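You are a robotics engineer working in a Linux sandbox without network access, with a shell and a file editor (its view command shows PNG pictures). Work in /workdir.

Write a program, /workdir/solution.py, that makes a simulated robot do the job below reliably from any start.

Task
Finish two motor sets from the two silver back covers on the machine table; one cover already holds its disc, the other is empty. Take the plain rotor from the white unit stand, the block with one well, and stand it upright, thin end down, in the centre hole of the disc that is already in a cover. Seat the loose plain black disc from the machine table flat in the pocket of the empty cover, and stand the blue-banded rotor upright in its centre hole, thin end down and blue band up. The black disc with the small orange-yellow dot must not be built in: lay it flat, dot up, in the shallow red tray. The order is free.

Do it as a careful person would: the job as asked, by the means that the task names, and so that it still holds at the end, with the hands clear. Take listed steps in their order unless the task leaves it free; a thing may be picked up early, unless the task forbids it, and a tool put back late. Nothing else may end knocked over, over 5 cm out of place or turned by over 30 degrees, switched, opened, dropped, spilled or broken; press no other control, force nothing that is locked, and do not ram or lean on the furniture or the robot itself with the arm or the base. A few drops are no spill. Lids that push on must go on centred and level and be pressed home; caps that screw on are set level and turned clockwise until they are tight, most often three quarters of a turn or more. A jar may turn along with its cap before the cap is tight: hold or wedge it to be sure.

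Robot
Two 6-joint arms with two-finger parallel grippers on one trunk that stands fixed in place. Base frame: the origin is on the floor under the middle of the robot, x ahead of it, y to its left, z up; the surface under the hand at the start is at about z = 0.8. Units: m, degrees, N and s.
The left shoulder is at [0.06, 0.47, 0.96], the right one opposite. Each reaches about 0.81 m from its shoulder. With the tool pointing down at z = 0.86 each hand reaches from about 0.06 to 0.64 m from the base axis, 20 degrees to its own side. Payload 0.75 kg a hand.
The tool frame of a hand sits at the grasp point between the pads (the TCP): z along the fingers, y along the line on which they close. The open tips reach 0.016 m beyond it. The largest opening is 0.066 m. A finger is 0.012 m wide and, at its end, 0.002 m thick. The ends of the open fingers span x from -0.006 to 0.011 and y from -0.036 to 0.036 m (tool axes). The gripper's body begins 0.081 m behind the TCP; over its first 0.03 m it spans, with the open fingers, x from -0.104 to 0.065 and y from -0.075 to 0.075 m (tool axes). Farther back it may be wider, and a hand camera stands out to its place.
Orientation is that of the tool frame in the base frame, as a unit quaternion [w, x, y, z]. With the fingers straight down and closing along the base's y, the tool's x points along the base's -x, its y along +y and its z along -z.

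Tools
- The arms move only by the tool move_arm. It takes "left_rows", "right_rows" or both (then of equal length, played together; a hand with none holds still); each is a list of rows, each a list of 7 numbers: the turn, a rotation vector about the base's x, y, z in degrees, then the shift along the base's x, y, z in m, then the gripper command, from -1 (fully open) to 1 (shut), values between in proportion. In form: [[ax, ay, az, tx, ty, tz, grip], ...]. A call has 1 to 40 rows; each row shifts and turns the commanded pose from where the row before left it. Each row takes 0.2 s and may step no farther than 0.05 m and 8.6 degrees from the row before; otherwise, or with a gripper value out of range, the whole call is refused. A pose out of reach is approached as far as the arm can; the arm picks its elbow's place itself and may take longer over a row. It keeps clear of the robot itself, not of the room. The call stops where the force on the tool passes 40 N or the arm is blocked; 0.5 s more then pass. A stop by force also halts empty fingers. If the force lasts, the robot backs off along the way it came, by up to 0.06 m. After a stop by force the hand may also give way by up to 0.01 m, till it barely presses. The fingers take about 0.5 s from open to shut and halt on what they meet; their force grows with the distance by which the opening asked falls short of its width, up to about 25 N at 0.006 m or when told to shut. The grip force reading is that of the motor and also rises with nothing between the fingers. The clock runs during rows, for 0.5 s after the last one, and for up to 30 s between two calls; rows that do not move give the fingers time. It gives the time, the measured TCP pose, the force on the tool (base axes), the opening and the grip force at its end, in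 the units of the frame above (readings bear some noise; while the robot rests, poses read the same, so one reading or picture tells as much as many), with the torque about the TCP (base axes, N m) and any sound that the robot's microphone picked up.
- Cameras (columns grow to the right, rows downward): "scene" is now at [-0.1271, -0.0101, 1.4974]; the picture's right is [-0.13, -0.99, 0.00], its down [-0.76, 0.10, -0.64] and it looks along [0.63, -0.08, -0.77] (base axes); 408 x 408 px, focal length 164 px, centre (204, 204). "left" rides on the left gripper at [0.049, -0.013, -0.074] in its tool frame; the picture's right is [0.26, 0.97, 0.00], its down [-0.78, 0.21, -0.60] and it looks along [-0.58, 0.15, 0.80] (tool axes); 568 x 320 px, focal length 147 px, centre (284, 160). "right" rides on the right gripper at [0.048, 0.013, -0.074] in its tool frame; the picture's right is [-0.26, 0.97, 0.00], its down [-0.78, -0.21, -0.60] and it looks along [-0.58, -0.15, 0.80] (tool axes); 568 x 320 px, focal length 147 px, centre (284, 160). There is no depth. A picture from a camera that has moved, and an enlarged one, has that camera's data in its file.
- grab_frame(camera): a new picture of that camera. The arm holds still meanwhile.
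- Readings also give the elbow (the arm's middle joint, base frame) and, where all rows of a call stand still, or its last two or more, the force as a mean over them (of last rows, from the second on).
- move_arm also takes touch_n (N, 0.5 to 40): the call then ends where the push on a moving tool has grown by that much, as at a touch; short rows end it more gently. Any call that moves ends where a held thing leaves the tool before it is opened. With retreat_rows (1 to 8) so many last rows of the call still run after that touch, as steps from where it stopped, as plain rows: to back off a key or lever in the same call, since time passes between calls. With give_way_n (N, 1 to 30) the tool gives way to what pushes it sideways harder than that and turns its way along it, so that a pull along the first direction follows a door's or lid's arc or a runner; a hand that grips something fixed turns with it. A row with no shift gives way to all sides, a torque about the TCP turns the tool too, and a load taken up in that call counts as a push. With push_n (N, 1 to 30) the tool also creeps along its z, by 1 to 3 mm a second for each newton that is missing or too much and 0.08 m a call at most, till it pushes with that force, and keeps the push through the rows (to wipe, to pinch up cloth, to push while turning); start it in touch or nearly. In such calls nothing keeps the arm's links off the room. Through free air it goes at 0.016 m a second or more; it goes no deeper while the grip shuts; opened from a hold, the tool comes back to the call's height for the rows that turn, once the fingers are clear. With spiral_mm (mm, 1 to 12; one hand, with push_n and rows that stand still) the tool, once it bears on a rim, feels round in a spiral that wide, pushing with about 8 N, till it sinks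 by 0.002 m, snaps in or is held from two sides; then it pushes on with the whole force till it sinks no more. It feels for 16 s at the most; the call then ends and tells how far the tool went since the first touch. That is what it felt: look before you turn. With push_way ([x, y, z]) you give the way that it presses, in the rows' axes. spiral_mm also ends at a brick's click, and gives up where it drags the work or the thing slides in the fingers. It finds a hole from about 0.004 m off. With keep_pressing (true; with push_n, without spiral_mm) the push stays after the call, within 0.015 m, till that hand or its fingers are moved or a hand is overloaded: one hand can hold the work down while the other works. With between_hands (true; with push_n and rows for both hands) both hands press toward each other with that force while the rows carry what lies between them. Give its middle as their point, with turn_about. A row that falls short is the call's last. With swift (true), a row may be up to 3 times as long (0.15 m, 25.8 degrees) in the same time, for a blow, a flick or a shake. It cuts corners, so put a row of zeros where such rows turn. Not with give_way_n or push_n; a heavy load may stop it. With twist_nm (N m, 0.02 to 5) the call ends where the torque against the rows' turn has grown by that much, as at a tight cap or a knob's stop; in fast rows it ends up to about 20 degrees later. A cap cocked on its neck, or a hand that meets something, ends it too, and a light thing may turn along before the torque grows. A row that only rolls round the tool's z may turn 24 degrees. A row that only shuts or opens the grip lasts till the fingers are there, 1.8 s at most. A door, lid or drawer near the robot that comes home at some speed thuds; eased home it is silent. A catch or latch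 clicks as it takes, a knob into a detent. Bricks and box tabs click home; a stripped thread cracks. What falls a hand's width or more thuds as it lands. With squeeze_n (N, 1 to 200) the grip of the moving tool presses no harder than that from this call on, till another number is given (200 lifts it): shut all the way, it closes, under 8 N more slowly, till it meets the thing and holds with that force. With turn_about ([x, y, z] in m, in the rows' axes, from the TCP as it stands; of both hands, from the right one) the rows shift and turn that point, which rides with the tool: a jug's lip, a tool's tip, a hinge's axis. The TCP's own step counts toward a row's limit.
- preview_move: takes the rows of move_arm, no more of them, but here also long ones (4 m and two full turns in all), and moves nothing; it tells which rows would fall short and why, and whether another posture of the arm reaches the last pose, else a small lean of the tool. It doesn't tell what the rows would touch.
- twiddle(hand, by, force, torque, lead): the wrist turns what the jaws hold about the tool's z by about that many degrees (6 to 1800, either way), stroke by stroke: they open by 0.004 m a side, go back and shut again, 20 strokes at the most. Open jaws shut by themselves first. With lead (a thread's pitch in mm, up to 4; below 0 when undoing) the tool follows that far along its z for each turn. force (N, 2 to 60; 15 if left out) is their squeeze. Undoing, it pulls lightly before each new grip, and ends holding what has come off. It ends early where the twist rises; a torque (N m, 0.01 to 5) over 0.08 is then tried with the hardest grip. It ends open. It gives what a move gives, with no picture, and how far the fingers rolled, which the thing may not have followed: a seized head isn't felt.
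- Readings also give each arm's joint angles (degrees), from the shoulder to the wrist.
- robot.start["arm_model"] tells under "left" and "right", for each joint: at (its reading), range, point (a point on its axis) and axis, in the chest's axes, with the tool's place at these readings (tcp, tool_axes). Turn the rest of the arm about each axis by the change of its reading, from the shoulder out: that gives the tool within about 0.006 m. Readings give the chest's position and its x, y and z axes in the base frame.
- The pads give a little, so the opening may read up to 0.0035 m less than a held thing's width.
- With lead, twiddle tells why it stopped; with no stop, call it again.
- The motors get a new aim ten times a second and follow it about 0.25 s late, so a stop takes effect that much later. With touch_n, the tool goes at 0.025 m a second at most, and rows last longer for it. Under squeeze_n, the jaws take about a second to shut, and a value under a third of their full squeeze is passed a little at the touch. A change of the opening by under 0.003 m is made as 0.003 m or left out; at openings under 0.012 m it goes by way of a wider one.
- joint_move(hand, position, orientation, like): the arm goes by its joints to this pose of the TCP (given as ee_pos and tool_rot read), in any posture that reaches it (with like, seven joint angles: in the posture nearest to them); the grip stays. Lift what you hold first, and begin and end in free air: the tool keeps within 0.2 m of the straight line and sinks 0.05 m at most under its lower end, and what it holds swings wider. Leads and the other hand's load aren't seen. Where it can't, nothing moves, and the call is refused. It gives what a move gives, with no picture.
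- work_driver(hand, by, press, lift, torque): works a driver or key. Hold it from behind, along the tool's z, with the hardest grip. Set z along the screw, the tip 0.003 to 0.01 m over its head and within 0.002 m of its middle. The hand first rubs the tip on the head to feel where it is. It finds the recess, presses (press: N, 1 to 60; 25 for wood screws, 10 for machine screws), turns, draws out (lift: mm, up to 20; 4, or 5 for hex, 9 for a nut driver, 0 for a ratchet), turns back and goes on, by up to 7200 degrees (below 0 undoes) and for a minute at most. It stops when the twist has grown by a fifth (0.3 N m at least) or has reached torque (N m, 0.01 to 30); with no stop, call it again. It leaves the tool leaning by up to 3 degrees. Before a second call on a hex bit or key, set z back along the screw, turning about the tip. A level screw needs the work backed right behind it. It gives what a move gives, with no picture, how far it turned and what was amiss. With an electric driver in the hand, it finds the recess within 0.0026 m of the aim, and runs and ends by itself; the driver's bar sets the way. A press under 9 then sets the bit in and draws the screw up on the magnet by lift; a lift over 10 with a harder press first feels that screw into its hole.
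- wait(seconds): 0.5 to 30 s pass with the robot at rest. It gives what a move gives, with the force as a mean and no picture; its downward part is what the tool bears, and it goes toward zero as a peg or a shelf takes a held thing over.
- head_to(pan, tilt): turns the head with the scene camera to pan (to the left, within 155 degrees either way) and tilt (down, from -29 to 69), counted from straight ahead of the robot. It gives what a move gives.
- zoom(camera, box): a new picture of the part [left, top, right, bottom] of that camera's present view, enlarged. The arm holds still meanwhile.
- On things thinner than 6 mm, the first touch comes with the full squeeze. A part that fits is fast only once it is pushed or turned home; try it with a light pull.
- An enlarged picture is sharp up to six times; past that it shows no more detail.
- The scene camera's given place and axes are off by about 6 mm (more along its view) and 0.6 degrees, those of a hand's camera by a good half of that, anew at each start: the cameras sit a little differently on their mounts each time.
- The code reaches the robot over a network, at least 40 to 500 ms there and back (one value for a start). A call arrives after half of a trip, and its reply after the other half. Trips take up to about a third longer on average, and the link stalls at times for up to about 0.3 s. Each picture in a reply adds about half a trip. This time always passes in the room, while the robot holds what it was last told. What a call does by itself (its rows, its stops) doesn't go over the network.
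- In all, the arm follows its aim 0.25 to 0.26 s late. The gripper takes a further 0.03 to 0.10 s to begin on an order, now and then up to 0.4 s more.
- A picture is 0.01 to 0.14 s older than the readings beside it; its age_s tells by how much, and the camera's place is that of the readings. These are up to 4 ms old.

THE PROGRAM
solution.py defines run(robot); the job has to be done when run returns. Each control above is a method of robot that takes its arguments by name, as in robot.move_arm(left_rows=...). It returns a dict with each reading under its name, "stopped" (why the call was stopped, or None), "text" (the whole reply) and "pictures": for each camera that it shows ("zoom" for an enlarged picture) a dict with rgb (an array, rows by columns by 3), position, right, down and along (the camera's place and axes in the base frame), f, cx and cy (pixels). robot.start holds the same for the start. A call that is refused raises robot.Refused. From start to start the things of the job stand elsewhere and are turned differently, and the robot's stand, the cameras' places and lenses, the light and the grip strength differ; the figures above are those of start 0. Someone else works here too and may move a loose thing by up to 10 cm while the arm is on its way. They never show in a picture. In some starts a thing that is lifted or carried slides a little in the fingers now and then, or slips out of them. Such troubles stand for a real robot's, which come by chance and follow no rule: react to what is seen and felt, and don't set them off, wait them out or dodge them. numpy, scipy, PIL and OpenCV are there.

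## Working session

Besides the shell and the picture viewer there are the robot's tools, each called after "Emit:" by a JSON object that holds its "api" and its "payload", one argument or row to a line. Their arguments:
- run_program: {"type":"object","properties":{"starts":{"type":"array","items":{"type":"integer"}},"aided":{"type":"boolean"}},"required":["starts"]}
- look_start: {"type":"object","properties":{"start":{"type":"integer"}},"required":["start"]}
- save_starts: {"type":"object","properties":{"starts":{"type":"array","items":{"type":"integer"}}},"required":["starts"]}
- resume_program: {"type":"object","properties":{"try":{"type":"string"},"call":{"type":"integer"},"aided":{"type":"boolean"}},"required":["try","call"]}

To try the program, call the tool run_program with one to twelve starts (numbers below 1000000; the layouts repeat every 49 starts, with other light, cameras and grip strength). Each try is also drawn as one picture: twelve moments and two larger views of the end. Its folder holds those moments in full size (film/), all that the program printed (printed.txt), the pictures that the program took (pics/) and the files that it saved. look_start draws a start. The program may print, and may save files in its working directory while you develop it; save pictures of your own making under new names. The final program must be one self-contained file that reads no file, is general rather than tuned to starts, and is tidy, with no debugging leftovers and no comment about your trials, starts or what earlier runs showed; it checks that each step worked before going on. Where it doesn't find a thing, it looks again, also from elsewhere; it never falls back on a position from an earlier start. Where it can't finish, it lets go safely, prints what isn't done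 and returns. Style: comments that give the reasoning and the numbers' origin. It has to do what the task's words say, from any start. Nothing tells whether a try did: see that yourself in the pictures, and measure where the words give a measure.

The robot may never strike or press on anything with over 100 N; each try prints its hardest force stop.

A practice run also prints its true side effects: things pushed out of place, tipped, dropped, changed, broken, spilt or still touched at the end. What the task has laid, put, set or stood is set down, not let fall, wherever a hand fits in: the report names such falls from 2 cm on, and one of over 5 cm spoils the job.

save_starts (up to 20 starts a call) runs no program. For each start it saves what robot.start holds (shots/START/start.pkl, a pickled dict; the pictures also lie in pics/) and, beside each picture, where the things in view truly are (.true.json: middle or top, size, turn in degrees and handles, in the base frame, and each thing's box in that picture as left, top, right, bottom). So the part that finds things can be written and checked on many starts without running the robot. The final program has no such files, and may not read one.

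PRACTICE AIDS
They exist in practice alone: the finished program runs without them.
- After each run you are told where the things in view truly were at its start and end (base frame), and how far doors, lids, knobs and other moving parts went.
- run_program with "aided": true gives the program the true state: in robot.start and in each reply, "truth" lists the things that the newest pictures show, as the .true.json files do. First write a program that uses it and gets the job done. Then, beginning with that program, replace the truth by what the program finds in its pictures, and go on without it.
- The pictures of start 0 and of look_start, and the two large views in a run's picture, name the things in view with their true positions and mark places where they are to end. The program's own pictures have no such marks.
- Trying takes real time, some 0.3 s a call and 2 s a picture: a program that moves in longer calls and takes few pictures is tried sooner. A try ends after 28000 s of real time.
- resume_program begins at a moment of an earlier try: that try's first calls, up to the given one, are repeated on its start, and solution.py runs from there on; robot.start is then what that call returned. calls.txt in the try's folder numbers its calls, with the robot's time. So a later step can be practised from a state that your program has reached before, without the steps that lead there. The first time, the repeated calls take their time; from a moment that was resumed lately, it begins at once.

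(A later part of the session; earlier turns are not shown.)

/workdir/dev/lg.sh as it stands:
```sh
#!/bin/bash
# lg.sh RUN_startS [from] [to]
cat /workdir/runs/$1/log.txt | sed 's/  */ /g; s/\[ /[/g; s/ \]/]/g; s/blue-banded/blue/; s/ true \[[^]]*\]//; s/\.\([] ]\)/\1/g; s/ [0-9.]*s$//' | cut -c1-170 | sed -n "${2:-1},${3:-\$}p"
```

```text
truly, at the end (base frame, m): rotor middle [0.465, 0.229, 0.88], turned -104.0 degrees; inertia disc bore top [0.465, 0.229, 0.798], turned -102.0 degrees; inertia disc middle [0.495, -0.075, 0.817], turned 95.0 degrees; back cover pocket top [0.495, -0.075, 0.813], turned 20.0 degrees; blue banded rotor middle [0.496, -0.074, 0.88], turned 68.0 degrees; inertia disc bore top [0.495, -0.075, 0.798], turned -82.0 degrees; test disc middle [0.676, -0.256, 0.81], turned -136.0 degrees; red reject tray top [0.698, -0.262, 0.803], turned -20.0 degrees; bench scale tare button middle [0.374, -0.505, 0.819], slid to -0.0 (shut 0.0, open 0.002); bench scale middle [0.46, -0.45, 0.809], turned -90.0 degrees; gauge measure button middle [0.395, -0.668, 0.842], slid to -0.0 (shut 0.0, open 0.004); inertia disc middle [0.465, 0.229, 0.817], turned -90.0 degrees; back cover middle [0.465, 0.23, 0.812], turned -90.0 degrees; press button middle [0.622, 0.35, 0.839], slid to -0.0 (shut 0.0, open 0.004); arbor press ram middle [0.71, -0.45, 1.123], slid to 0.0 (shut 0.0, open 0.039); press power switch middle [0.626, 0.25, 0.844], turned to 90.0 degrees (shut 0.0, open 90.0)
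truly, parts that move: top drawer slides from 0 (shut) to 340 (open) mm: 0 at the start, 0 to 0 on the way, 0 at the end; bench scale tare button slides from 0 (shut) to 2 (open) mm: -0 at the start, -0 to -0 on the way, -0 at the end; gauge measure button slides from 0 (shut) to 4 (open) mm: -0 at the start, -0 to -0 on the way, -0 at the end; gauge probe slides from 0 (shut) to 60 (open) mm: -0 at the start, -0 to -0 on the way, -0 at the end; arbor press ram slides from 0 (shut) to 39 (open) mm: 0 at the start, 0 to 0 on the way, 0 at the end; arbor press lever turns from 0 (shut) to 90 (open) degrees: -0 at the start, -0 to -0 on the way, -0 at the end; press button slides from 0 (shut) to 4 (open) mm: -0 at the start, -0 to -0 on the way, -0 at the end; index button slides from 0 (shut) to 4 (open) mm: -0 at the start, -0 to -0 on the way, -0 at the end
the right arm stopped: stopped in row 14 (right hand): the held thing left the tool; the commanded pose is now the measured one
the dotted disc is not in the fingers, which read 0 mm

start 117: the program ran to its end; ended at 308 s after 156 calls; force stops 0; side effects: none; picture: runs/047_start117/film.png
truly, at the start (base frame, m): rotor middle [0.477, 0.115, 0.912], turned -90.0 degrees; inertia disc bore top [0.415, 0.28, 0.798], turned -102.0 degrees; inertia disc middle [0.318, -0.086, 0.804], turned 130.0 degrees; back cover pocket top [0.453, -0.107, 0.813], turned -97.0 degrees; blue banded rotor middle [0.455, -0.203, 0.82], turned -90.0 degrees; inertia disc bore top [0.318, -0.086, 0.785], turned -47.0 degrees; test disc middle [0.428, -0.018, 0.806], turned 81.0 degrees; red reject tray top [0.646, -0.223, 0.803], turned 82.0 degrees; back cover middle [0.453, -0.107, 0.812],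 turned -95.0 degrees; bench scale middle [0.41, -0.4, 0.809], turned -90.0 degrees; top drawer middle [0.436, 0.676, 0.637], slid to 0.0 (shut 0.0, open 0.34); bench scale tare button middle [0.324, -0.455, 0.819], slid to -0.0 (shut 0.0, open 0.002); white unit stand middle [0.477, 0.115, 0.834], turned -90.0 degrees; arbor press ram middle [0.66, -0.4, 1.123], slid to 0.0 (shut 0.0, open 0.039); red reject tray middle [0.646, -0.223, 0.815], turned 82.0 degrees; green rack middle [0.595, 0.06, 0.811], turned -90.0 degrees
truly, at the end (base frame, m): rotor middle [0.416, 0.28, 0.88], turned -108.0 degrees; inertia disc bore top [0.416, 0.279, 0.798], turned -102.0 degrees; inertia disc middle [0.453, -0.106, 0.817], turned 111.0 degrees; back cover pocket top [0.453, -0.106, 0.813], turned -97.0 degrees; blue banded rotor middle [0.454, -0.106, 0.88], turned 84.0 degrees; inertia disc bore top [0.453, -0.106, 0.798], turned -66.0 degrees; test disc middle [0.621, -0.221, 0.81], turned 6.0 degrees; red reject tray top [0.646, -0.223, 0.803], turned 82.0 degrees; bench scale tare button middle [0.324, -0.455, 0.819], slid to -0.0 (shut 0.0, open 0.002); bench scale middle [0.41, -0.4, 0.809], turned -90.0 degrees; gauge measure button middle [0.345, -0.618, 0.842], slid to -0.0 (shut 0.0, open 0.004); gauge probe middle [0.4, -0.694, 0.955], slid to -0.0 (shut 0.0, open 0.06); inertia disc middle [0.416, 0.279, 0.817], turned -90.0 degrees; back cover middle [0.415, 0.28, 0.812], turned -90.0 degrees; arbor press ram middle [0.66, -0.4, 1.123], slid to 0.0 (shut 0.0, open 0.039); press power switch middle [0.576, 0.3, 0.844], turned to 90.0 degrees (shut 0.0, open 90.0)
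truly, parts that move: top drawer slides from 0 (shut) to 340 (open) mm: 0 at the start, 0 to 0 on the way, 0 at the end; bench scale tare button slides from 0 (shut) to 2 (open) mm: -0 at the start, -0 to -0 on the way, -0 at the end; arbor press ram slides from 0 (shut) to 39 (open) mm: 0 at the start, 0 to 0 on the way, 0 at the end; gauge measure button slides from 0 (shut) to 4 (open) mm: -0 at the start, -0 to -0 on the way, -0 at the end; gauge probe slides from 0 (shut) to 60 (open) mm: -0 at the start, -0 to -0 on the way, -0 at the end; arbor press lever turns from 0 (shut) to 90 (open) degrees: -0 at the start, -0 to -0 on the way, -0 at the end; gauge air valve turns from 0 (shut) to 90 (open) degrees: 0 at the start, 0 to 0 on the way, 0 at the end; press power switch turns from 0 (shut) to 90 (open) degrees: 90 at the start, 90 to 90 on the way, 90 at the end

start 118: the program ran to its end; ended at 289 s after 175 calls; force stops 0; side effects: none; picture: runs/047_start118/film.png
truly, at the start (base frame, m): rotor middle [0.477, 0.065, 0.912], turned -90.0 degrees; inertia disc bore top [0.415, 0.23, 0.798], turned -102.0 degrees; inertia disc middle [0.315, -0.074, 0.804], turned 95.0 degrees; back cover pocket top [0.477, -0.085, 0.813], turned -16.0 degrees; blue banded rotor middle [0.455, -0.252, 0.82], turned -90.0 degrees; inertia disc bore top [0.315, -0.074, 0.785], turned -82.0 degrees; test disc middle [0.361, 0.119, 0.806], turned -10.0 degrees; red reject tray top [0.701, -0.228, 0.803], turned 139.0 degrees; back cover middle [0.477, -0.085, 0.812], turned -14.0 degrees; bench scale middle [0.41, -0.45, 0.809], turned -90.0 degrees; white unit stand middle [0.477, 0.065, 0.834], turned -90.0 degrees; bench scale tare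 button middle [0.324, -0.505, 0.819], slid to -0.0 (shut 0.0, open 0.002); green rack middle [0.595, 0.01, 0.811], turned -90.0 degrees; arbor press ram middle [0.66, -0.45, 1.123], slid to 0.0 (shut 0.0, open 0.039); top drawer middle [0.436, 0.626, 0.637], slid to 0.0 (shut 0.0, open 0.34); red reject tray middle [0.701, -0.228, 0.815], turned 139.0 degrees
truly, at the end (base frame, m): rotor middle [0.416, 0.23, 0.88], turned 176.0 degrees; inertia disc bore top [0.416, 0.23, 0.798], turned -102.0 degrees; inertia disc middle [0.476, -0.085, 0.817], turned 80.0 degrees; back cover pocket top [0.476, -0.085, 0.813], turned -16.0 degrees; blue banded rotor middle [0.478, -0.085, 0.88], turned 69.0 degrees; inertia disc bore top [0.476, -0.085, 0.798], turned -97.0 degrees; test disc middle [0.697, -0.227, 0.81], turned -28.0 degrees; red reject tray top [0.701, -0.228, 0.803], turned 139.0 degrees; bench scale tare button middle [0.324, -0.505, 0.819], slid to -0.0 (shut 0.0, open 0.002); bench scale middle [0.41, -0.45, 0.809], turned -90.0 degrees; gauge measure button middle [0.345, -0.668, 0.842], slid to -0.0 (shut 0.0, open 0.004); inertia disc middle [0.416, 0.23, 0.817], turned -90.0 degrees; back cover middle [0.415, 0.23, 0.812], turned -90.0 degrees; gauge probe middle [0.4, -0.744, 0.955], slid to -0.0 (shut 0.0, open 0.06); arbor press ram middle [0.66, -0.45, 1.123], slid to 0.0 (shut 0.0, open 0.039); arbor press lever middle [0.666, -0.495, 1.228], turned to -0.0 degrees (shut 0.0, open 90.0)
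truly, parts that move: bench scale tare button slides from 0 (shut) to 2 (open) mm: -0 at the start, -0 to -0 on the way, -0 at the end; arbor press ram slides from 0 (shut) to 39 (open) mm: 0 at the start, 0 to 0 on the way, 0 at the end; top drawer slides from 0 (shut) to 340 (open) mm: 0 at the start, 0 to 0 on the way, 0 at the end; gauge measure button slides from 0 (shut) to 4 (open) mm: -0 at the start, -0 to -0 on the way, -0 at the end; gauge probe slides from 0 (shut) to 60 (open) mm: -0 at the start, -0 to -0 on the way, -0 at the end; arbor press lever turns from 0 (shut) to 90 (open) degrees: -0 at the start, -0 to -0 on the way, -0 at the end; gauge air valve turns from 0 (shut) to 90 (open) degrees: 0 at the start, 0 to 0 on the way, 0 at the end; index button slides from 0 (shut) to 4 (open) mm: -0 at the start, -0 to -0 on the way, -0 at the end
the right arm stopped: stopped in row 12 (right hand): the held thing left the tool; the commanded pose is now the measured one
the plain disc is not in the fingers, which read 0 mm

start 119: the program ran to its end; ended at 298 s after 204 calls; force stops 0; side effects: none; picture: runs/047_start119/film.png
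truly, at the start (base frame, m): rotor middle [0.477, 0.015, 0.912], turned -90.0 degrees; inertia disc bore top [0.415, 0.18, 0.798], turned -102.0 degrees; inertia disc middle [0.32, -0.13, 0.804], turned 166.0 degrees; back cover pocket top [0.471, -0.17, 0.813], turned 134.0 degrees; blue banded rotor middle [0.455, -0.303, 0.82], turned -90.0 degrees; inertia disc bore top [0.32, -0.13, 0.785], turned -11.0 degrees; test disc middle [0.299, 0.077, 0.806], turned -110.0 degrees; red reject tray top [0.654, -0.297, 0.803], turned 76.0 degrees; back cover middle [0.471, -0.17, 0.812], turned 136.0 degrees; white unit stand middle [0.477, 0.015, 0.834], turned -90.0 degrees; top drawer middle [0.436, 0.576, 0.637], slid to 0.0 (shut 0.0, open 0.34); back button middle [0.572, 0.35, 0.839], slid to -0.0 (shut 0.0, open 0.004); press button middle [0.572, 0.3, 0.839], slid to -0.0 (shut 0.0, open 0.004); bench scale middle [0.41, -0.5, 0.809], turned -90.0 degrees
truly, at the end (base frame, m): rotor middle [0.414, 0.179, 0.88], turned -169.0 degrees; inertia disc bore top [0.415, 0.18, 0.798], turned -102.0 degrees; inertia disc middle [0.472, -0.17, 0.817], turned 149.0 degrees; back cover pocket top [0.472, -0.17, 0.813], turned 133.0 degrees; blue banded rotor middle [0.473, -0.17, 0.88], turned 82.0 degrees; inertia disc bore top [0.472, -0.17, 0.798], turned -28.0 degrees; test disc middle [0.653, -0.298, 0.81], turned -154.0 degrees; red reject tray top [0.654, -0.297, 0.803], turned 76.0 degrees; bench scale middle [0.41, -0.5, 0.809], turned -90.0 degrees; bench scale tare button middle [0.324, -0.555, 0.819], slid to -0.0 (shut 0.0, open 0.002); back button middle [0.572, 0.35, 0.839], slid to -0.0 (shut 0.0, open 0.004); arbor press ram middle [0.66, -0.5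, 1.123], slid to 0.0 (shut 0.0, open 0.039); press button middle [0.572, 0.3, 0.839], slid to -0.0 (shut 0.0, open 0.004); gauge measure button middle [0.345, -0.718, 0.842], slid to -0.0 (shut 0.0, open 0.004); inertia disc middle [0.415, 0.18, 0.817], turned -90.0 degrees; back cover middle [0.415, 0.18, 0.812], turned -90.0 degrees
truly, parts that move: top drawer slides from 0 (shut) to 340 (open) mm: 0 at the start, 0 to 0 on the way, 0 at the end; back button slides from 0 (shut) to 4 (open) mm: -0 at the start, -0 to -0 on the way, -0 at the end; press button slides from 0 (shut) to 4 (open) mm: -0 at the start, -0 to -0 on the way, -0 at the end; bench scale tare button slides from 0 (shut) to 2 (open) mm: -0 at the start, -0 to -0 on the way, -0 at the end; gauge measure button slides from 0 (shut) to 4 (open) mm: -0 at the start, -0 to -0 on the way, -0 at the end; arbor press ram slides from 0 (shut) to 39 (open) mm: 0 at the start, 0 to 0 on the way, 0 at the end; gauge probe slides from 0 (shut) to 60 (open) mm: -0 at the start, -0 to -0 on the way, -0 at the end; arbor press lever turns from 0 (shut) to 90 (open) degrees: -0 at the start, -0 to -0 on the way, -0 at the end
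the right camera does not show the plain disc where it should be

start 120: the program ran to its end; ended at 248 s after 161 calls; force stops 0; side effects: none; picture: runs/047_start120/film.png
truly, at the start (base frame, m): rotor middle [0.527, 0.065, 0.912], turned -90.0 degrees; inertia disc bore top [0.465, 0.23, 0.798], turned -102.0 degrees; inertia disc middle [0.366, -0.19, 0.804], turned -171.0 degrees; back cover pocket top [0.505, -0.141, 0.813], turned 81.0 degrees; blue banded rotor middle [0.505, -0.253, 0.82], turned -90.0 degrees; inertia disc bore top [0.366, -0.19, 0.785], turned 12.0 degrees; test disc middle [0.375, -0.034, 0.806], turned 27.0 degrees; red reject tray top [0.733, -0.23, 0.803], turned 61.0 degrees; back cover middle [0.505, -0.141, 0.812], turned 83.0 degrees; top drawer middle [0.486, 0.626, 0.637], slid to 0.0 (shut 0.0, open 0.34); back button middle [0.622, 0.4, 0.839], slid to -0.0 (shut 0.0, open 0.004); white unit stand middle [0.527, 0.065, 0.834], turned -90.0 degrees; bench scale middle [0.46, -0.45, 0.809], turned -90.0 degrees; bench scale tare button middle [0.374, -0.505, 0.819], slid to -0.0 (shut 0.0, open 0.002)
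truly, at the end (base frame, m): rotor middle [0.466, 0.23, 0.88], turned -103.0 degrees; inertia disc bore top [0.465, 0.23, 0.798], turned -102.0 degrees; inertia disc middle [0.505, -0.141, 0.817], turned -170.0 degrees; back cover pocket top [0.505, -0.141, 0.813], turned 81.0 degrees; blue banded rotor middle [0.505, -0.14, 0.88], turned 68.0 degrees; inertia disc bore top [0.505, -0.141, 0.798], turned 13.0 degrees; test disc middle [0.699, -0.24, 0.81], turned 21.0 degrees; red reject tray top [0.731, -0.232, 0.803], turned 61.0 degrees; bench scale tare button middle [0.374, -0.505, 0.819], slid to -0.0 (shut 0.0, open 0.002); bench scale middle [0.46, -0.45, 0.809], turned -90.0 degrees; gauge measure button middle [0.395, -0.668, 0.842], slid to -0.0 (shut 0.0, open 0.004); inertia disc middle [0.465, 0.23, 0.817], turned -90.0 degrees; back cover middle [0.465, 0.23, 0.812], turned -90.0 degrees; back button middle [0.622, 0.4, 0.839], slid to -0.0 (shut 0.0, open 0.004); arbor press ram middle [0.71, -0.45, 1.123], slid to 0.0 (shut 0.0, open 0.039); press power switch middle [0.626, 0.25, 0.844], turned to 90.0 degrees (shut 0.0, open 90.0)
truly, parts that move: top drawer slides from 0 (shut) to 340 (open) mm: 0 at the start, 0 to 0 on the way, 0 at the end; back button slides from 0 (shut) to 4 (open) mm: -0 at the start, -0 to -0 on the way, -0 at the end; bench scale tare button slides from 0 (shut) to 2 (open) mm: -0 at the start, -0 to -0 on the way, -0 at the end; gauge measure button slides from 0 (shut) to 4 (open) mm: -0 at the start, -0 to -0 on the way, -0 at the end; arbor press ram slides from 0 (shut) to 39 (open) mm: 0 at the start, 0 to 0 on the way, 0 at the end; arbor press lever turns from 0 (shut) to 90 (open) degrees: -0 at the start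, -0 to -0 on the way, -0 at the end; press power switch turns from 0 (shut) to 90 (open) degrees: 90 at the start, 90 to 90 on the way, 90 at the end; index button slides from 0 (shut) to 4 (open) mm: -0 at the start, -0 to -0 on the way, -0 at the end

start 121: the program ran to its end; ended at 277 s after 175 calls; force stops 0; side effects: none; picture: runs/047_start121/film.png
truly, at the start (base frame, m): rotor middle [0.477, 0.115, 0.912], turned -90.0 degrees; inertia disc bore top [0.415, 0.28, 0.798], turned -102.0 degrees; inertia disc middle [0.336, -0.114, 0.804], turned -107.0 degrees; back cover pocket top [0.448, -0.009, 0.813], turned 141.0 degrees; blue banded rotor middle [0.455, -0.203, 0.82], turned -90.0 degrees; inertia disc bore top [0.336, -0.114, 0.785], turned 76.0 degrees; test disc middle [0.309, -0.023, 0.806], turned -133.0 degrees; red reject tray top [0.703, -0.223, 0.803], turned -13.0 degrees; white unit stand middle [0.477, 0.115, 0.834], turned -90.0 degrees; inertia disc middle [0.415, 0.28, 0.817], turned -90.0 degrees; back cover middle [0.415, 0.28, 0.812], turned -90.0 degrees; back cover middle [0.448, -0.009, 0.812], turned 143.0 degrees; press power switch middle [0.576, 0.3, 0.844], turned to 90.0 degrees (shut 0.0, open 90.0); red emergency stop middle [0.615, 0.245, 0.858], slid to 0.0 (shut 0.0, open 0.008); green rack middle [0.595, 0.06, 0.811], turned -90.0 degrees; counter reset button middle [0.572, 0.35, 0.839], slid to -0.0 (shut 0.0, open 0.004)
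truly, at the end (base frame, m): rotor middle [0.416, 0.279, 0.88], turned -105.0 degrees; inertia disc bore top [0.415, 0.28, 0.798], turned -102.0 degrees; inertia disc middle [0.449, -0.011, 0.817], turned -62.0 degrees; back cover pocket top [0.449, -0.011, 0.813], turned 142.0 degrees; blue banded rotor middle [0.449, -0.01, 0.88], turned 82.0 degrees; inertia disc bore top [0.449, -0.011, 0.798], turned 121.0 degrees; test disc middle [0.679, -0.219, 0.81], turned -90.0 degrees; red reject tray top [0.703, -0.223, 0.803], turned -13.0 degrees; bench scale tare button middle [0.324, -0.455, 0.819], slid to -0.0 (shut 0.0, open 0.002); bench scale middle [0.41, -0.4, 0.809], turned -90.0 degrees; gauge measure button middle [0.345, -0.618, 0.842], slid to -0.0 (shut 0.0, open 0.004); gauge probe middle [0.4, -0.694, 0.955], slid to -0.0 (shut 0.0, open 0.06); inertia disc middle [0.415, 0.28, 0.817], turned -90.0 degrees; back cover middle [0.415, 0.28, 0.812], turned -90.0 degrees; press button middle [0.572, 0.4, 0.839], slid to -0.0 (shut 0.0, open 0.004); counter reset button middle [0.572, 0.35, 0.839], slid to -0.0 (shut 0.0, open 0.004)
truly, parts that move: press power switch turns from 0 (shut) to 90 (open) degrees: 90 at the start, 90 to 90 on the way, 90 at the end; red emergency stop slides from 0 (shut) to 8 (open) mm: 0 at the start, 0 to 0 on the way, 0 at the end; counter reset button slides from 0 (shut) to 4 (open) mm: -0 at the start, -0 to -0 on the way, -0 at the end; bench scale tare button slides from 0 (shut) to 2 (open) mm: -0 at the start, -0 to -0 on the way, -0 at the end; gauge measure button slides from 0 (shut) to 4 (open) mm: -0 at the start, -0 to -0 on the way, -0 at the end; gauge probe slides from 0 (shut) to 60 (open) mm: -0 at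 the start, -0 to -0 on the way, -0 at the end; press button slides from 0 (shut) to 4 (open) mm: -0 at the start, -0 to -0 on the way, -0 at the end; back button slides from 0 (shut) to 4 (open) mm: -0 at the start, -0 to -0 on the way, -0 at the end
the right camera does not show the plain disc where it should be
```

```bash
cd /workdir/dev; ls ../runs/047_start113 | head -50; ./lg.sh 047_start113 | tail -60
```

```text
calls.txt
film
film.png
log.txt
moves.pkl
pics
printed.txt
solution.py
start.pkl
v001.pkl
v003.pkl
v003.png
v004.pkl
v004.png
v005.pkl
v005.png
v006.pkl
v006.png
v007.pkl
v007.png
v008.pkl
v008.png
v009.pkl
v009.png
v010.pkl
v010.png
v011.pkl
v011.png
v012.pkl
v012.png
v013.pkl
v013.png
v014.pkl
v014.png
v015.pkl
v015.png
v016.pkl
v016.png
v017.pkl
v017.png
v018.pkl
v018.png
v019.pkl
v021.pkl
v021.png
v022.pkl
v022.png
v023.pkl
v023.png
v024.pkl
 326.1 c218 find dotted disc MISSING
 326.1 c218 STOCK done [1, 1, 0, 1]
 326.1 c218 SEARCH
 339.2 c219 travel right to [420 -120 1060] miss [0.7 -2.1 1.1 -0.1 -0.4 0.2] q [54.4 15.2 75.1 -28.9 73.9 57.3] zero [-1.1 -0.4 0.3 3.7 -1.6 -0.3]
 339.2 c220 v111 right empty cover ok f464 sup 0.93 n 25 sur 0.5 err [5.6 4.5 -0] tilt 0.1/0
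 339.2 c220 v112 right plain disc FAIL f464 None err [4.3 4 0.2] tilt 0.1/0
 339.2 c220 v113 right blue rotor ok f464 sup 0.73 n 94 sur 0.7 err [5.3 3.9 0.5] tilt 0.3/0
 339.2 c221 v114 right stand ok f661 sup 0.84 n 32 sur 0.9 err [5.8 4.5 0.4] tilt 0.2/0
 339.2 c234 find dotted disc MISSING
 365.8 c235 travel right to [330 -440 1040] miss [0.4 0.3 -1.5 -0.1 0.2 -0.2] q [7.5 -15.7 110.8 -3.8 86.9 6.8] zero [-1.1 -0.4 0.3 3.7 -1.6 -0.3]
 371.8 c236 travel left to [420 120 1060] miss [0.6 0.8 -2.2 0.3 0.1 0.1] q [52.3 15.2 74.9 -20.9 74 56.1] zero [1 0.2 0.1 -4 -1.4 1.1]
 371.8 c237 v115 left stand ok f399 sup 0.78 n 49 sur 0.4 err [5.8 4.5 0.4] tilt 0.2/0
 371.8 c238 v116 left filled cover ok f386 sup 0.93 n 43 sur 1.4 err [6.1 4.8 -0.3] tilt 0.1/0
 371.8 c238 v117 left built-in disc FAIL f386 None err [6 4.8 -0] tilt 0.1/0
 371.8 c238 v118 left plain rotor ok f386 sup 0.73 n 77 sur 1.5 err [6.1 4.6 -0.1] tilt 0.2/0
 371.8 c239 v119 left empty cover ok f584 sup 0.87 n 13 sur 0.8 err [6 4.1 -0] tilt 0.1/0
 371.8 c239 v120 left plain disc FAIL f584 None err [4.7 3.6 0.2] tilt 0.1/0
 371.8 c239 v121 left blue rotor ok f584 sup 0.80 n 59 sur 3.0 err [5.6 3.8 0.3] tilt 0.4/0
 371.8 c252 find dotted disc MISSING
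 392.5 c253 travel left to [330 440 1040] miss [-0 1.1 1.1 -0.3 0.2 -0] q [4.8 -16.5 110.7 4.4 87.1 4.6] zero [1.1 0.3 0 -4.1 -1.4 1.2]
 392.5 c253 fingers right True [1.6 5 -7.6 -0.2 0.2 0.2]
 392.5 c253 fingers left True [-2.7 1.3 -3.5 0.1 -0.1 -0.1]
 392.5 c262 v122 scene stand ok f963 sup 0.84 n 81 sur 0.3 err [5.9 4.3 0.4] tilt 0.2/0
 392.5 c262 v123 scene tray ok f963 sup 1.00 n 78 sur 0.5 err [6.2 3.5 0] tilt 0.2/0
 392.5 c262 v124 scene filled cover ok f963 sup 0.91 n 53 sur 0.5 err [6.1 4.7 -0.3] tilt 0.1/0
 392.5 c262 v125 scene empty cover ok f963 sup 0.73 n 43 sur 0.4 err [6 4.1 -0] tilt 0.1/0
 392.5 c262 v126 scene blue rotor ok f963 sup 0.79 n 106 sur 0.7 err [5.6 3.8 0.3] tilt 0.3/0
 392.5 c262 v127 scene plain rotor ok f963 sup 0.70 n 75 sur 0.5 err [6 4.7 -0.1] tilt 0.2/0
 392.5 c262 find dotted disc MISSING
 392.5 c262 STOCK done [1, 1, 0, 1]
 392.5 c262 SEARCH
 403.2 c263 travel right to [460 -240 1060] miss [-0.2 -0.7 1.3 0.2 0 0.2] q [25.5 2.3 92.3 11.2 60.5 -30.3] zero [-1.1 -0.4 0.3 3.7 -1.6 -0.3]
 403.2 c264 v128 right empty cover ok f424 sup 0.83 n 49 sur 1.3 err [6.1 4.4 -0] tilt 0.1/0
 403.2 c264 v129 right plain disc FAIL f424 None err [4.8 3.9 0.1] tilt 0.1/0
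 403.2 c264 v130 right blue rotor ok f424 sup 0.74 n 95 sur 1.3 err [5.8 3.9 0.3] tilt 0.3/0
 403.2 c265 v131 right stand ok f881 sup 0.73 n 40 sur 3.4 err [6.1 4.5 0.4] tilt 0.3/0
 403.2 c266 v132 right filled cover ok f881 sup 0.68 n 25 sur 2.2 err [6.5 5 -0.4] tilt 0.1/0
 403.2 c266 v133 right built-in disc ok f881 sup 0.92 n 23 sur 2.1 err [6.4 5 -0.1] tilt 0.1/0
 403.2 c266 v134 right plain rotor FAIL f881 sup 0.50 n 12 sur 0.4 err [6.4 5 -0.2] tilt 0.2/0
 403.2 c279 find dotted disc MISSING
 409.6 c280 travel right to [330 -440 1040] miss [-0.8 2.3 0.2 0.2 0.1 -0] q [7.9 -16.1 110.9 -3.5 87 7] zero [-1.1 -0.3 0.2 3.7 -1.6 -0.3]
 412.8 c281 travel left to [460 240 1060] miss [-1.2 0.4 0 -0.1 0.2 0.1] q [23.5 1.6 92.8 18.7 60.1 -31.1] zero [1 0.3 0 -4.1 -1.4 1.1]
 412.8 c282 v135 left stand ok f378 sup 0.90 n 85 sur 1.3 err [5.8 4.8 0.5] tilt 0.3/0
 412.8 c283 v136 left empty cover ok f883 sup 0.79 n 46 sur 1.2 err [6.4 4.5 -0.1] tilt 0.1/0
 412.8 c283 v137 left plain disc ok f883 sup 0.67 n 16 sur 2.3 err [5.2 4.1 0.1] tilt 0.1/0
 412.8 c283 v138 left blue rotor ok f883 sup 0.74 n 51 sur 1.6 err [6.1 4 0.4] tilt 0.3/0
 412.8 c296 find dotted disc MISSING
 433.1 c297 travel left to [330 440 1040] miss [0.1 -0.6 1.1 -0 -0 0.1] q [5.4 -16.6 110.9 4.1 86.9 5.5] zero [1 0.3 -0 -4.1 -1.4 1.1]
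 433.1 c297 fingers right True [1.6 5.1 -7.6 -0.1 0.2 0.2]
 433.1 c297 fingers left True [-2.7 1.3 -3.5 0.1 -0.1 -0.1]
 433.1 c306 v139 scene stand ok f963 sup 0.85 n 82 sur 0.3 err [6.3 4.5 0.5] tilt 0.3/0
 433.1 c306 v140 scene tray ok f963 sup 1.00 n 78 sur 0.3 err [6.7 3.7 0] tilt 0.2/0
 433.1 c306 v141 scene filled cover ok f963 sup 0.88 n 51 sur 0.5 err [6.7 5 -0.4] tilt 0.1/0
 433.1 c306 v142 scene empty cover ok f963 sup 0.73 n 43 sur 0.5 err [6.5 4.4 -0.1] tilt 0.1/0
 433.1 c306 v143 scene blue rotor ok f963 sup 0.77 n 104 sur 0.8 err [6.1 4 0.4] tilt 0.3/0
 433.1 c306 v144 scene plain rotor ok f963 sup 0.69 n 74 sur 0.5 err [6.6 5 -0.2] tilt 0.2/0
 433.1 c306 find dotted disc MISSING
 433.1 c306 STOCK done [1, 1, 0, 1]
 433.1 c306 PRINT Not done: the dotted disc is not seen in place in the tray.
 433.1 c306 END real 879 cpu 201
```

View /workdir/runs/047_start113/film.png

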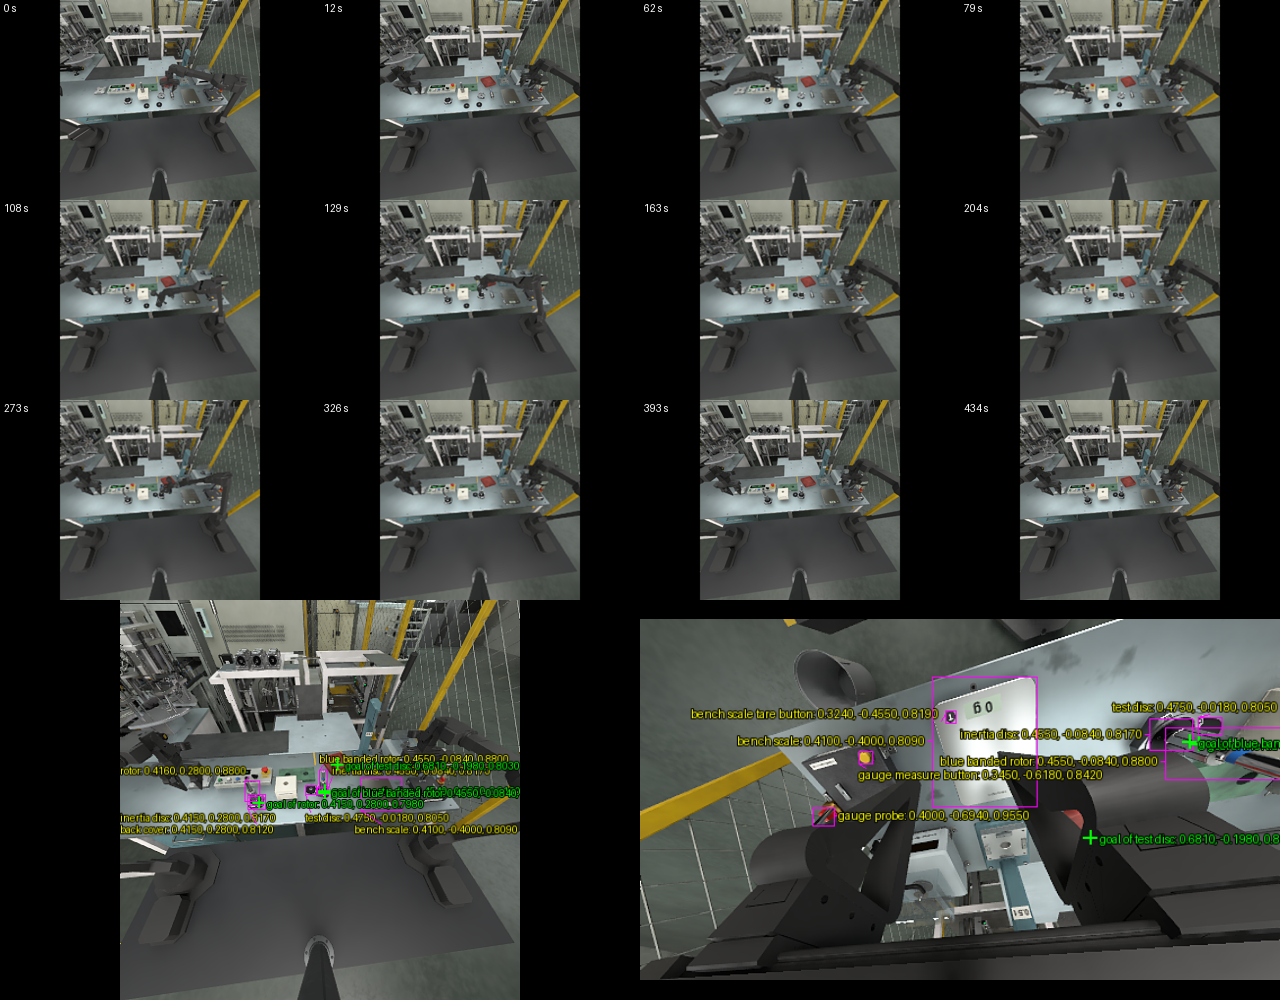

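```bash
cd /workdir/dev; ./lg.sh 047_start113 | grep -v " v[0-9]* " | head -80 | cut -c1-220; ls ../runs/047_start113/pics | wc -l; ls ../runs/047_start113/pics | sed -n 1,400p | grep png | tr '\n' ' '
```

```text
 5.8 c1 travel right to [330 -440 1040] miss [-0.4 0.8 0.7 0.2 -0 -0.1] q [6.4 -16.4 111 0.2 85.4 6.4] zero [0 0 0 0 0 0]
 5.8 c2 fingers right True [2 5.3 -7.4 -0 -0 0.1]
 12.0 c3 travel left to [330 440 1040] miss [0.5 1.1 1.3 0.2 -0.1 0.1] q [6.3 -16.3 110.8 -0.2 85.5 6.3] zero [0 0 0 0 0 0]
 12.0 c4 fingers left True [-2.8 1.3 -3.4 0.1 -0 0]
 12.0 c11 find stand FullStand at [475.6 120.2 834] tilt 0.0
 12.0 c11 find tray Tray at [683.9 -191.5 815] tilt 0.1
 12.0 c11 find filled cover FullCover err [-1.2 5.5 0] tilt 0.1/0
 12.0 c11 find empty cover EmptyCover err [38.7 -359.6 -0] tilt 0.0/0
 12.0 c11 find plain disc Disc err [-0.1 4.5 0.5] tilt 0.0/0
 12.0 c11 find dotted disc Disc err [-0.4 4.2 -0.2] tilt 0.0/0
 12.0 c11 find blue rotor BlueRotor err [0.3 4.9 -0] tilt 90.0/90
 12.0 c11 STOCK done [0, 0, 0, 0]
 12.0 c11 TAKE plain rotor left lean 45
 44.2 c12 jaws 54 -> 54.0
 49.0 c13 travel left to [457.2 191.6 978.3] miss [-1.5 0.8 -1.2 -0.1 0.3 0.2] q [21.5 10.5 104.2 50.5 47.2 -82.7] zero [0 0 0 0 0 0]
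 49.0 c13 fingers left True [-2.8 1.3 -3.4 0.1 -0 0]
 52.4 c17 line miss [-0.1 -0.4 -1.9 0.1 -0] F [-3 1 -3] over -4.4
 55.8 c19 line miss [0.5 -0.6 0.6 -0.1 -0.1] F [-3 1 -2] over -3.8
 57.5 c21 jaws 0 -> 39.6
 57.5 c22 taken; grip error [-1.5 -0 1.2 0.2 -1.9 0]
 57.5 c22 SET plain rotor
 61.8 c23 line miss [0.2 0.5 3.9 -0.4 -0.3] F [7 -3 -7] over -0.6
 61.8 c24 relieved q [27.6 20.2 91.9 52.2 44.7 -76.3] over -0.6 limit 10.7
 66.7 c25 travel left to [416.1 288.4 920.5] miss [1.2 0.6 -0.5 -0 0.1 -0] q [5.3 12 114.6 57.7 62.2 -115.5] zero [0.9 0.1 0.4 -3.8 -0.8 0.8]
 69.6 c31 line miss [0.2 -0.4 0.2 -0.1 0.2] F [-6 0 -11] over -2.9
 71.9 c35 edge miss [0.2 -0.7 -0.6 0.5 -0] F [2 1 -10]
 73.2 c36 edge miss [0.2 -0.5 -0.4 0.6 0.2] F [2 -1 -10]
 74.6 c37 dip miss [-0.6 -0.1 1.5 0.7 1] F [-1 0 -8]
 76.0 c38 edge miss [-0.6 0.2 0.6 0.7 -0.7] F [4 -1 -10]
 77.3 c39 edge miss [-0.4 0.3 0.6 0.7 -0.9] F [2 -1 -11]
 78.7 c40 dip miss [-1 -0.3 2.3 0.6 -0.1] F [-1 0 -10]
 80.1 c41 dip miss [-1.3 -0.5 0.9 0.6 -0.1] F [4 1 -9]
 82.0 c42 line miss [0.4 -1.8 4 -0.3 -0.4] F [-7 0 -7] over -2.7
 83.4 c43 jaws 54 -> 54.2
 86.8 c44 line miss [-0.1 -0.5 0.9 -0.1 -0.4] F [0 0 -1] over -5.5
 94.9 c47 travel left to [330 440 1040] miss [0.1 0.7 -2.2 0.1 0.4 -0] q [5.2 -16 110.8 4.2 86.4 5.1] zero [1 0 0.3 -4.1 -1.1 1]
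 94.9 c47 TAKE plain disc right lean 15
 96.2 c48 jaws 66 -> 66.0
 102.7 c49 travel right to [336.6 -44.9 884.1] miss [1.1 -0.2 -0.2 0 0.3 -0] q [56.4 25.9 89.1 1.5 50.2 -4.5] zero [0 0 0 0 0 0]
 102.7 c49 fingers right True [2 5.3 -7.4 -0 -0 0.1]
 106.2 c53 line miss [-1 -1.2 -0.9 -0.1 0.2] F [-2 -3 -3] over -3.6
 108.2 c55 line miss [-0.3 -1.3 -2.3 -0.4 0.1] F [-3 -4 -2] over -3.5
 109.9 c57 edge miss [0.4 0.5 0.4 0.2 0] F [-4 -5 -4]
 111.8 c58 jaws 0 -> 59.2
 111.8 c59 taken; grip error [1.2 -0 0.4 0.1 -0.7 -0]
 111.8 c59 SET plain disc
 115.0 c60 line miss [1.2 2.2 1.3 0.1 -0.1] F [7 12 -2] over -2.8
 115.0 c61 relieved q [57.4 29.4 89.3 -2.5 48.2 -4.3] over -2.8 limit 10.7
 118.3 c62 travel right to [457.1 -79 876] miss [-0.9 0.2 0.6 -0.1 0.2 0.1] q [45.4 35.7 74 -3.5 57 -0.4] zero [-0.8 -0.4 0.4 3.8 -2 -0.2]
 121.3 c67 line miss [0.1 -0.6 -0.9 0.1 0.1] F [-3 -4 -5] over -2.0
 123.2 c70 edge miss [-0.2 0.1 -1.1 0.1 0] F [7 7 -3]
 124.6 c71 dip miss [-1 -0.3 2.5 -0.2 0.4] F [-6 -5 -4]
 125.9 c72 jaws 66 -> 66.0
 129.1 c73 line miss [0.8 1.3 1.4 0 -0.1] F [8 8 0] over -2.9
 129.1 c76 seat True [0.1 0.6 22]
 129.1 c76 TAKE dotted disc right lean 25
 132.5 c77 jaws 66 -> 66.0
 135.5 c78 travel right to [334.5 85.6 884.2] miss [-0.8 0 1.5 0.3 -0.1 0] q [63.2 42.5 62.3 2.1 52.5 -13] zero [-0.8 -0.3 0.3 3.7 -1.8 -0.3]
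 135.5 c78 fingers right True [1.9 5.1 -7.5 -0.1 0.1 0.1]
 138.7 c82 line miss [0.1 -1.5 -3.6 -0.5 0.3] F [-2 -5 -3] over -2.1
 140.4 c84 edge miss [0.4 -0.1 -0.5 0 -0] F [7 12 -1]
 142.1 c85 line miss [0.8 0.7 -0.7 0 -0.1] F [0 0 -3] over -2.1
 143.8 c87 edge miss [-0.5 -0 0.6 -0.1 0.2] F [-3 -6 -3]
 145.7 c88 jaws 0 -> 59.2
 145.7 c89 taken; grip error [-0.3 -0 0.3 0.3 -0.1 0]
 145.7 c89 SET dotted disc
 149.0 c90 line miss [-0.1 1 2.9 0.2 -0] F [6 12 -1] over -1.2
 149.0 c91 relieved q [63.2 44.7 63.4 2.3 50 -13.5] over -1.2 limit 10.7
 154.2 c92 PRINT the right arm stopped: stopped in row 18 (right hand): the held thing left the tool; the commanded pose is now the measured one
 154.2 c92 PRINT the dotted disc is not in the fingers, which read 0 mm
 155.6 c93 jaws 14 -> 14.0
 163.2 c94 travel right to [330 -440 1040] miss [0.4 -0.4 -2 -0.3 0.5 -0.2] q [7.3 -15.5 110.8 -4.1 87.3 6.9] zero [-0.8 -0.4 0.3 3.8 -1.9 -0.2]
 163.2 c94 fingers right True [1.9 5.1 -7.5 -0.1 0.1 0.1]
 163.2 c94 fingers left True [-2.9 1.3 -3.4 0.1 -0 -0]
 163.2 c103 find dotted disc MISSING
 163.2 c103 STOCK done [1, 1, 0, 0]
 163.2 c103 SEARCH
 176.2 c104 travel right to [420 -120 1060] miss [0.6 -1.8 1.4 -0.2 -0.3 0.1] q [54.2 15.3 74.9 -29 74.4 57.3] zero [-0.9 -0.4 0.3 3.8 -1.9 -0.3]
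 176.2 c120 find dotted disc MISSING
 204.4 c121 travel right to [330 -440 1040] miss [-0.3 1.2 -1.4 0 0.3 0.4] q [7.5 -15.8 110.9 -3.8 87.2 6.3] zero [-0.9 -0.4 0.3 3.8 -1.9 -0.2]
456
000_left.png 000_right.png 000_scene.png 003_zoom.png 006_zoom.png 007_scene.png 008_zoom.png 009_zoom.png 010_zoom.png 011_zoom.png 012_zoom.png 013_zoom.png 017_zoom.png 018_zoom.png 020_zoom.png 022_zoom.png 025_zoom.png 027_zoom.png 030_zoom.png 032_zoom.png 033_zoom.png 035_zoom.png 036_zoom.png 037_zoom.png 039_zoom.png 040_zoom.png 041_zoom.png 055_zoom.png 056_zoom.png 062_zoom.png 063_zoom.png 064_zoom.png 066_zoom.png 069_zoom.png 072_zoom.png 075_zoom.png 077_zoom.png 078_zoom.png 079_zoom.png 080_zoom.png 083_zoom.png 084_zoom.png 090_zoom.png 091_zoom.png 092_zoom.png 095_zoom.png 096_zoom.png 097_zoom.png 100_zoom.png 103_zoom.png 107_zoom.png 109_zoom.png 115_scene.png 116_zoom.png 117_zoom.png 118_zoom.png 119_zoom.png 120_zoom.png 121_zoom.png 122_zoom.png 123_zoom.png 126_zoom.png 127_zoom.png 128_zoom.png 129_right.png 130_zoom.png 131_zoom.png 132_zoom.png 133_zoom.png 134_zoom.png 135_zoom.png 136_zoom.png 137_zoom.png 138_zoom.png 139_zoom.png 140_zoom.png 141_zoom.png 145_zoom.png 146_zoom.png 147_left.png 148_zoom.png 149_zoom.png 150_zoom.png 151_zoom.png 152_zoom.png 153_zoom.png 154_zoom.png 155_zoom.png 156_zoom.png 157_zoom.png 158_zoom.png 159_zoom.png 166_zoom.png 167_zoom.png 169_zoom.png 171_zoom.png 174_zoom.png 177_zoom.png 179_zoom.png 181_zoom.png 182_zoom.png 183_zoom.png 184_zoom.png 187_zoom.png 188_zoom.png 189_zoom.png 200_zoom.png 201_zoom.png 203_zoom.png 204_zoom.png 205_zoom.png 206_right.png 207_zoom.png 208_zoom.png 209_zoom.png 210_zoom.png 211_zoom.png 212_zoom.png 213_zoom.png 214_zoom.png 215_zoom.png 216_zoom.png 217_zoom.png 218_zoom.png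 222_zoom.png 223_zoom.png 224_left.png 225_zoom.png 226_zoom.png 227_zoom.png 228_zoom.png 229_zoom.png 230_zoom.png 231_zoom.png 232_zoom.png 233_zoom.png 234_zoom.png 235_zoom.png 236_zoom.png 239_scene.png 240_zoom.png 241_zoom.png 242_zoom.png 243_zoom.png 244_zoom.png 245_zoom.png 246_zoom.png 247_zoom.png 249_zoom.png 250_zoom.png 251_right.png 252_zoom.png 253_zoom.png 254_zoom.png 255_zoom.png 256_zoom.png 257_zoom.png 258_zoom.png 259_zoom.png 260_zoom.png 261_zoom.png 262_zoom.png 263_zoom.png 267_zoom.png 268_zoom.png 269_zoom.png 270_left.png 271_zoom.png 272_zoom.png 273_zoom.png 274_zoom.png 275_zoom.png 276_zoom.png 277_zoom.png 278_zoom.png 279_zoom.png 280_zoom.png 281_zoom.png 282_zoom.png 285_scene.png 286_zoom.png 287_zoom.png 288_zoom.png 289_zoom.png 290_zoom.png 291_zoom.png 292_zoom.png 293_zoom.png 295_zoom.png 296_zoom.png 297_zoom.png 298_right.png 299_zoom.png 300_zoom.png 301_zoom.png 302_zoom.png 303_zoom.png 304_zoom.png 305_zoom.png 306_zoom.png 
```

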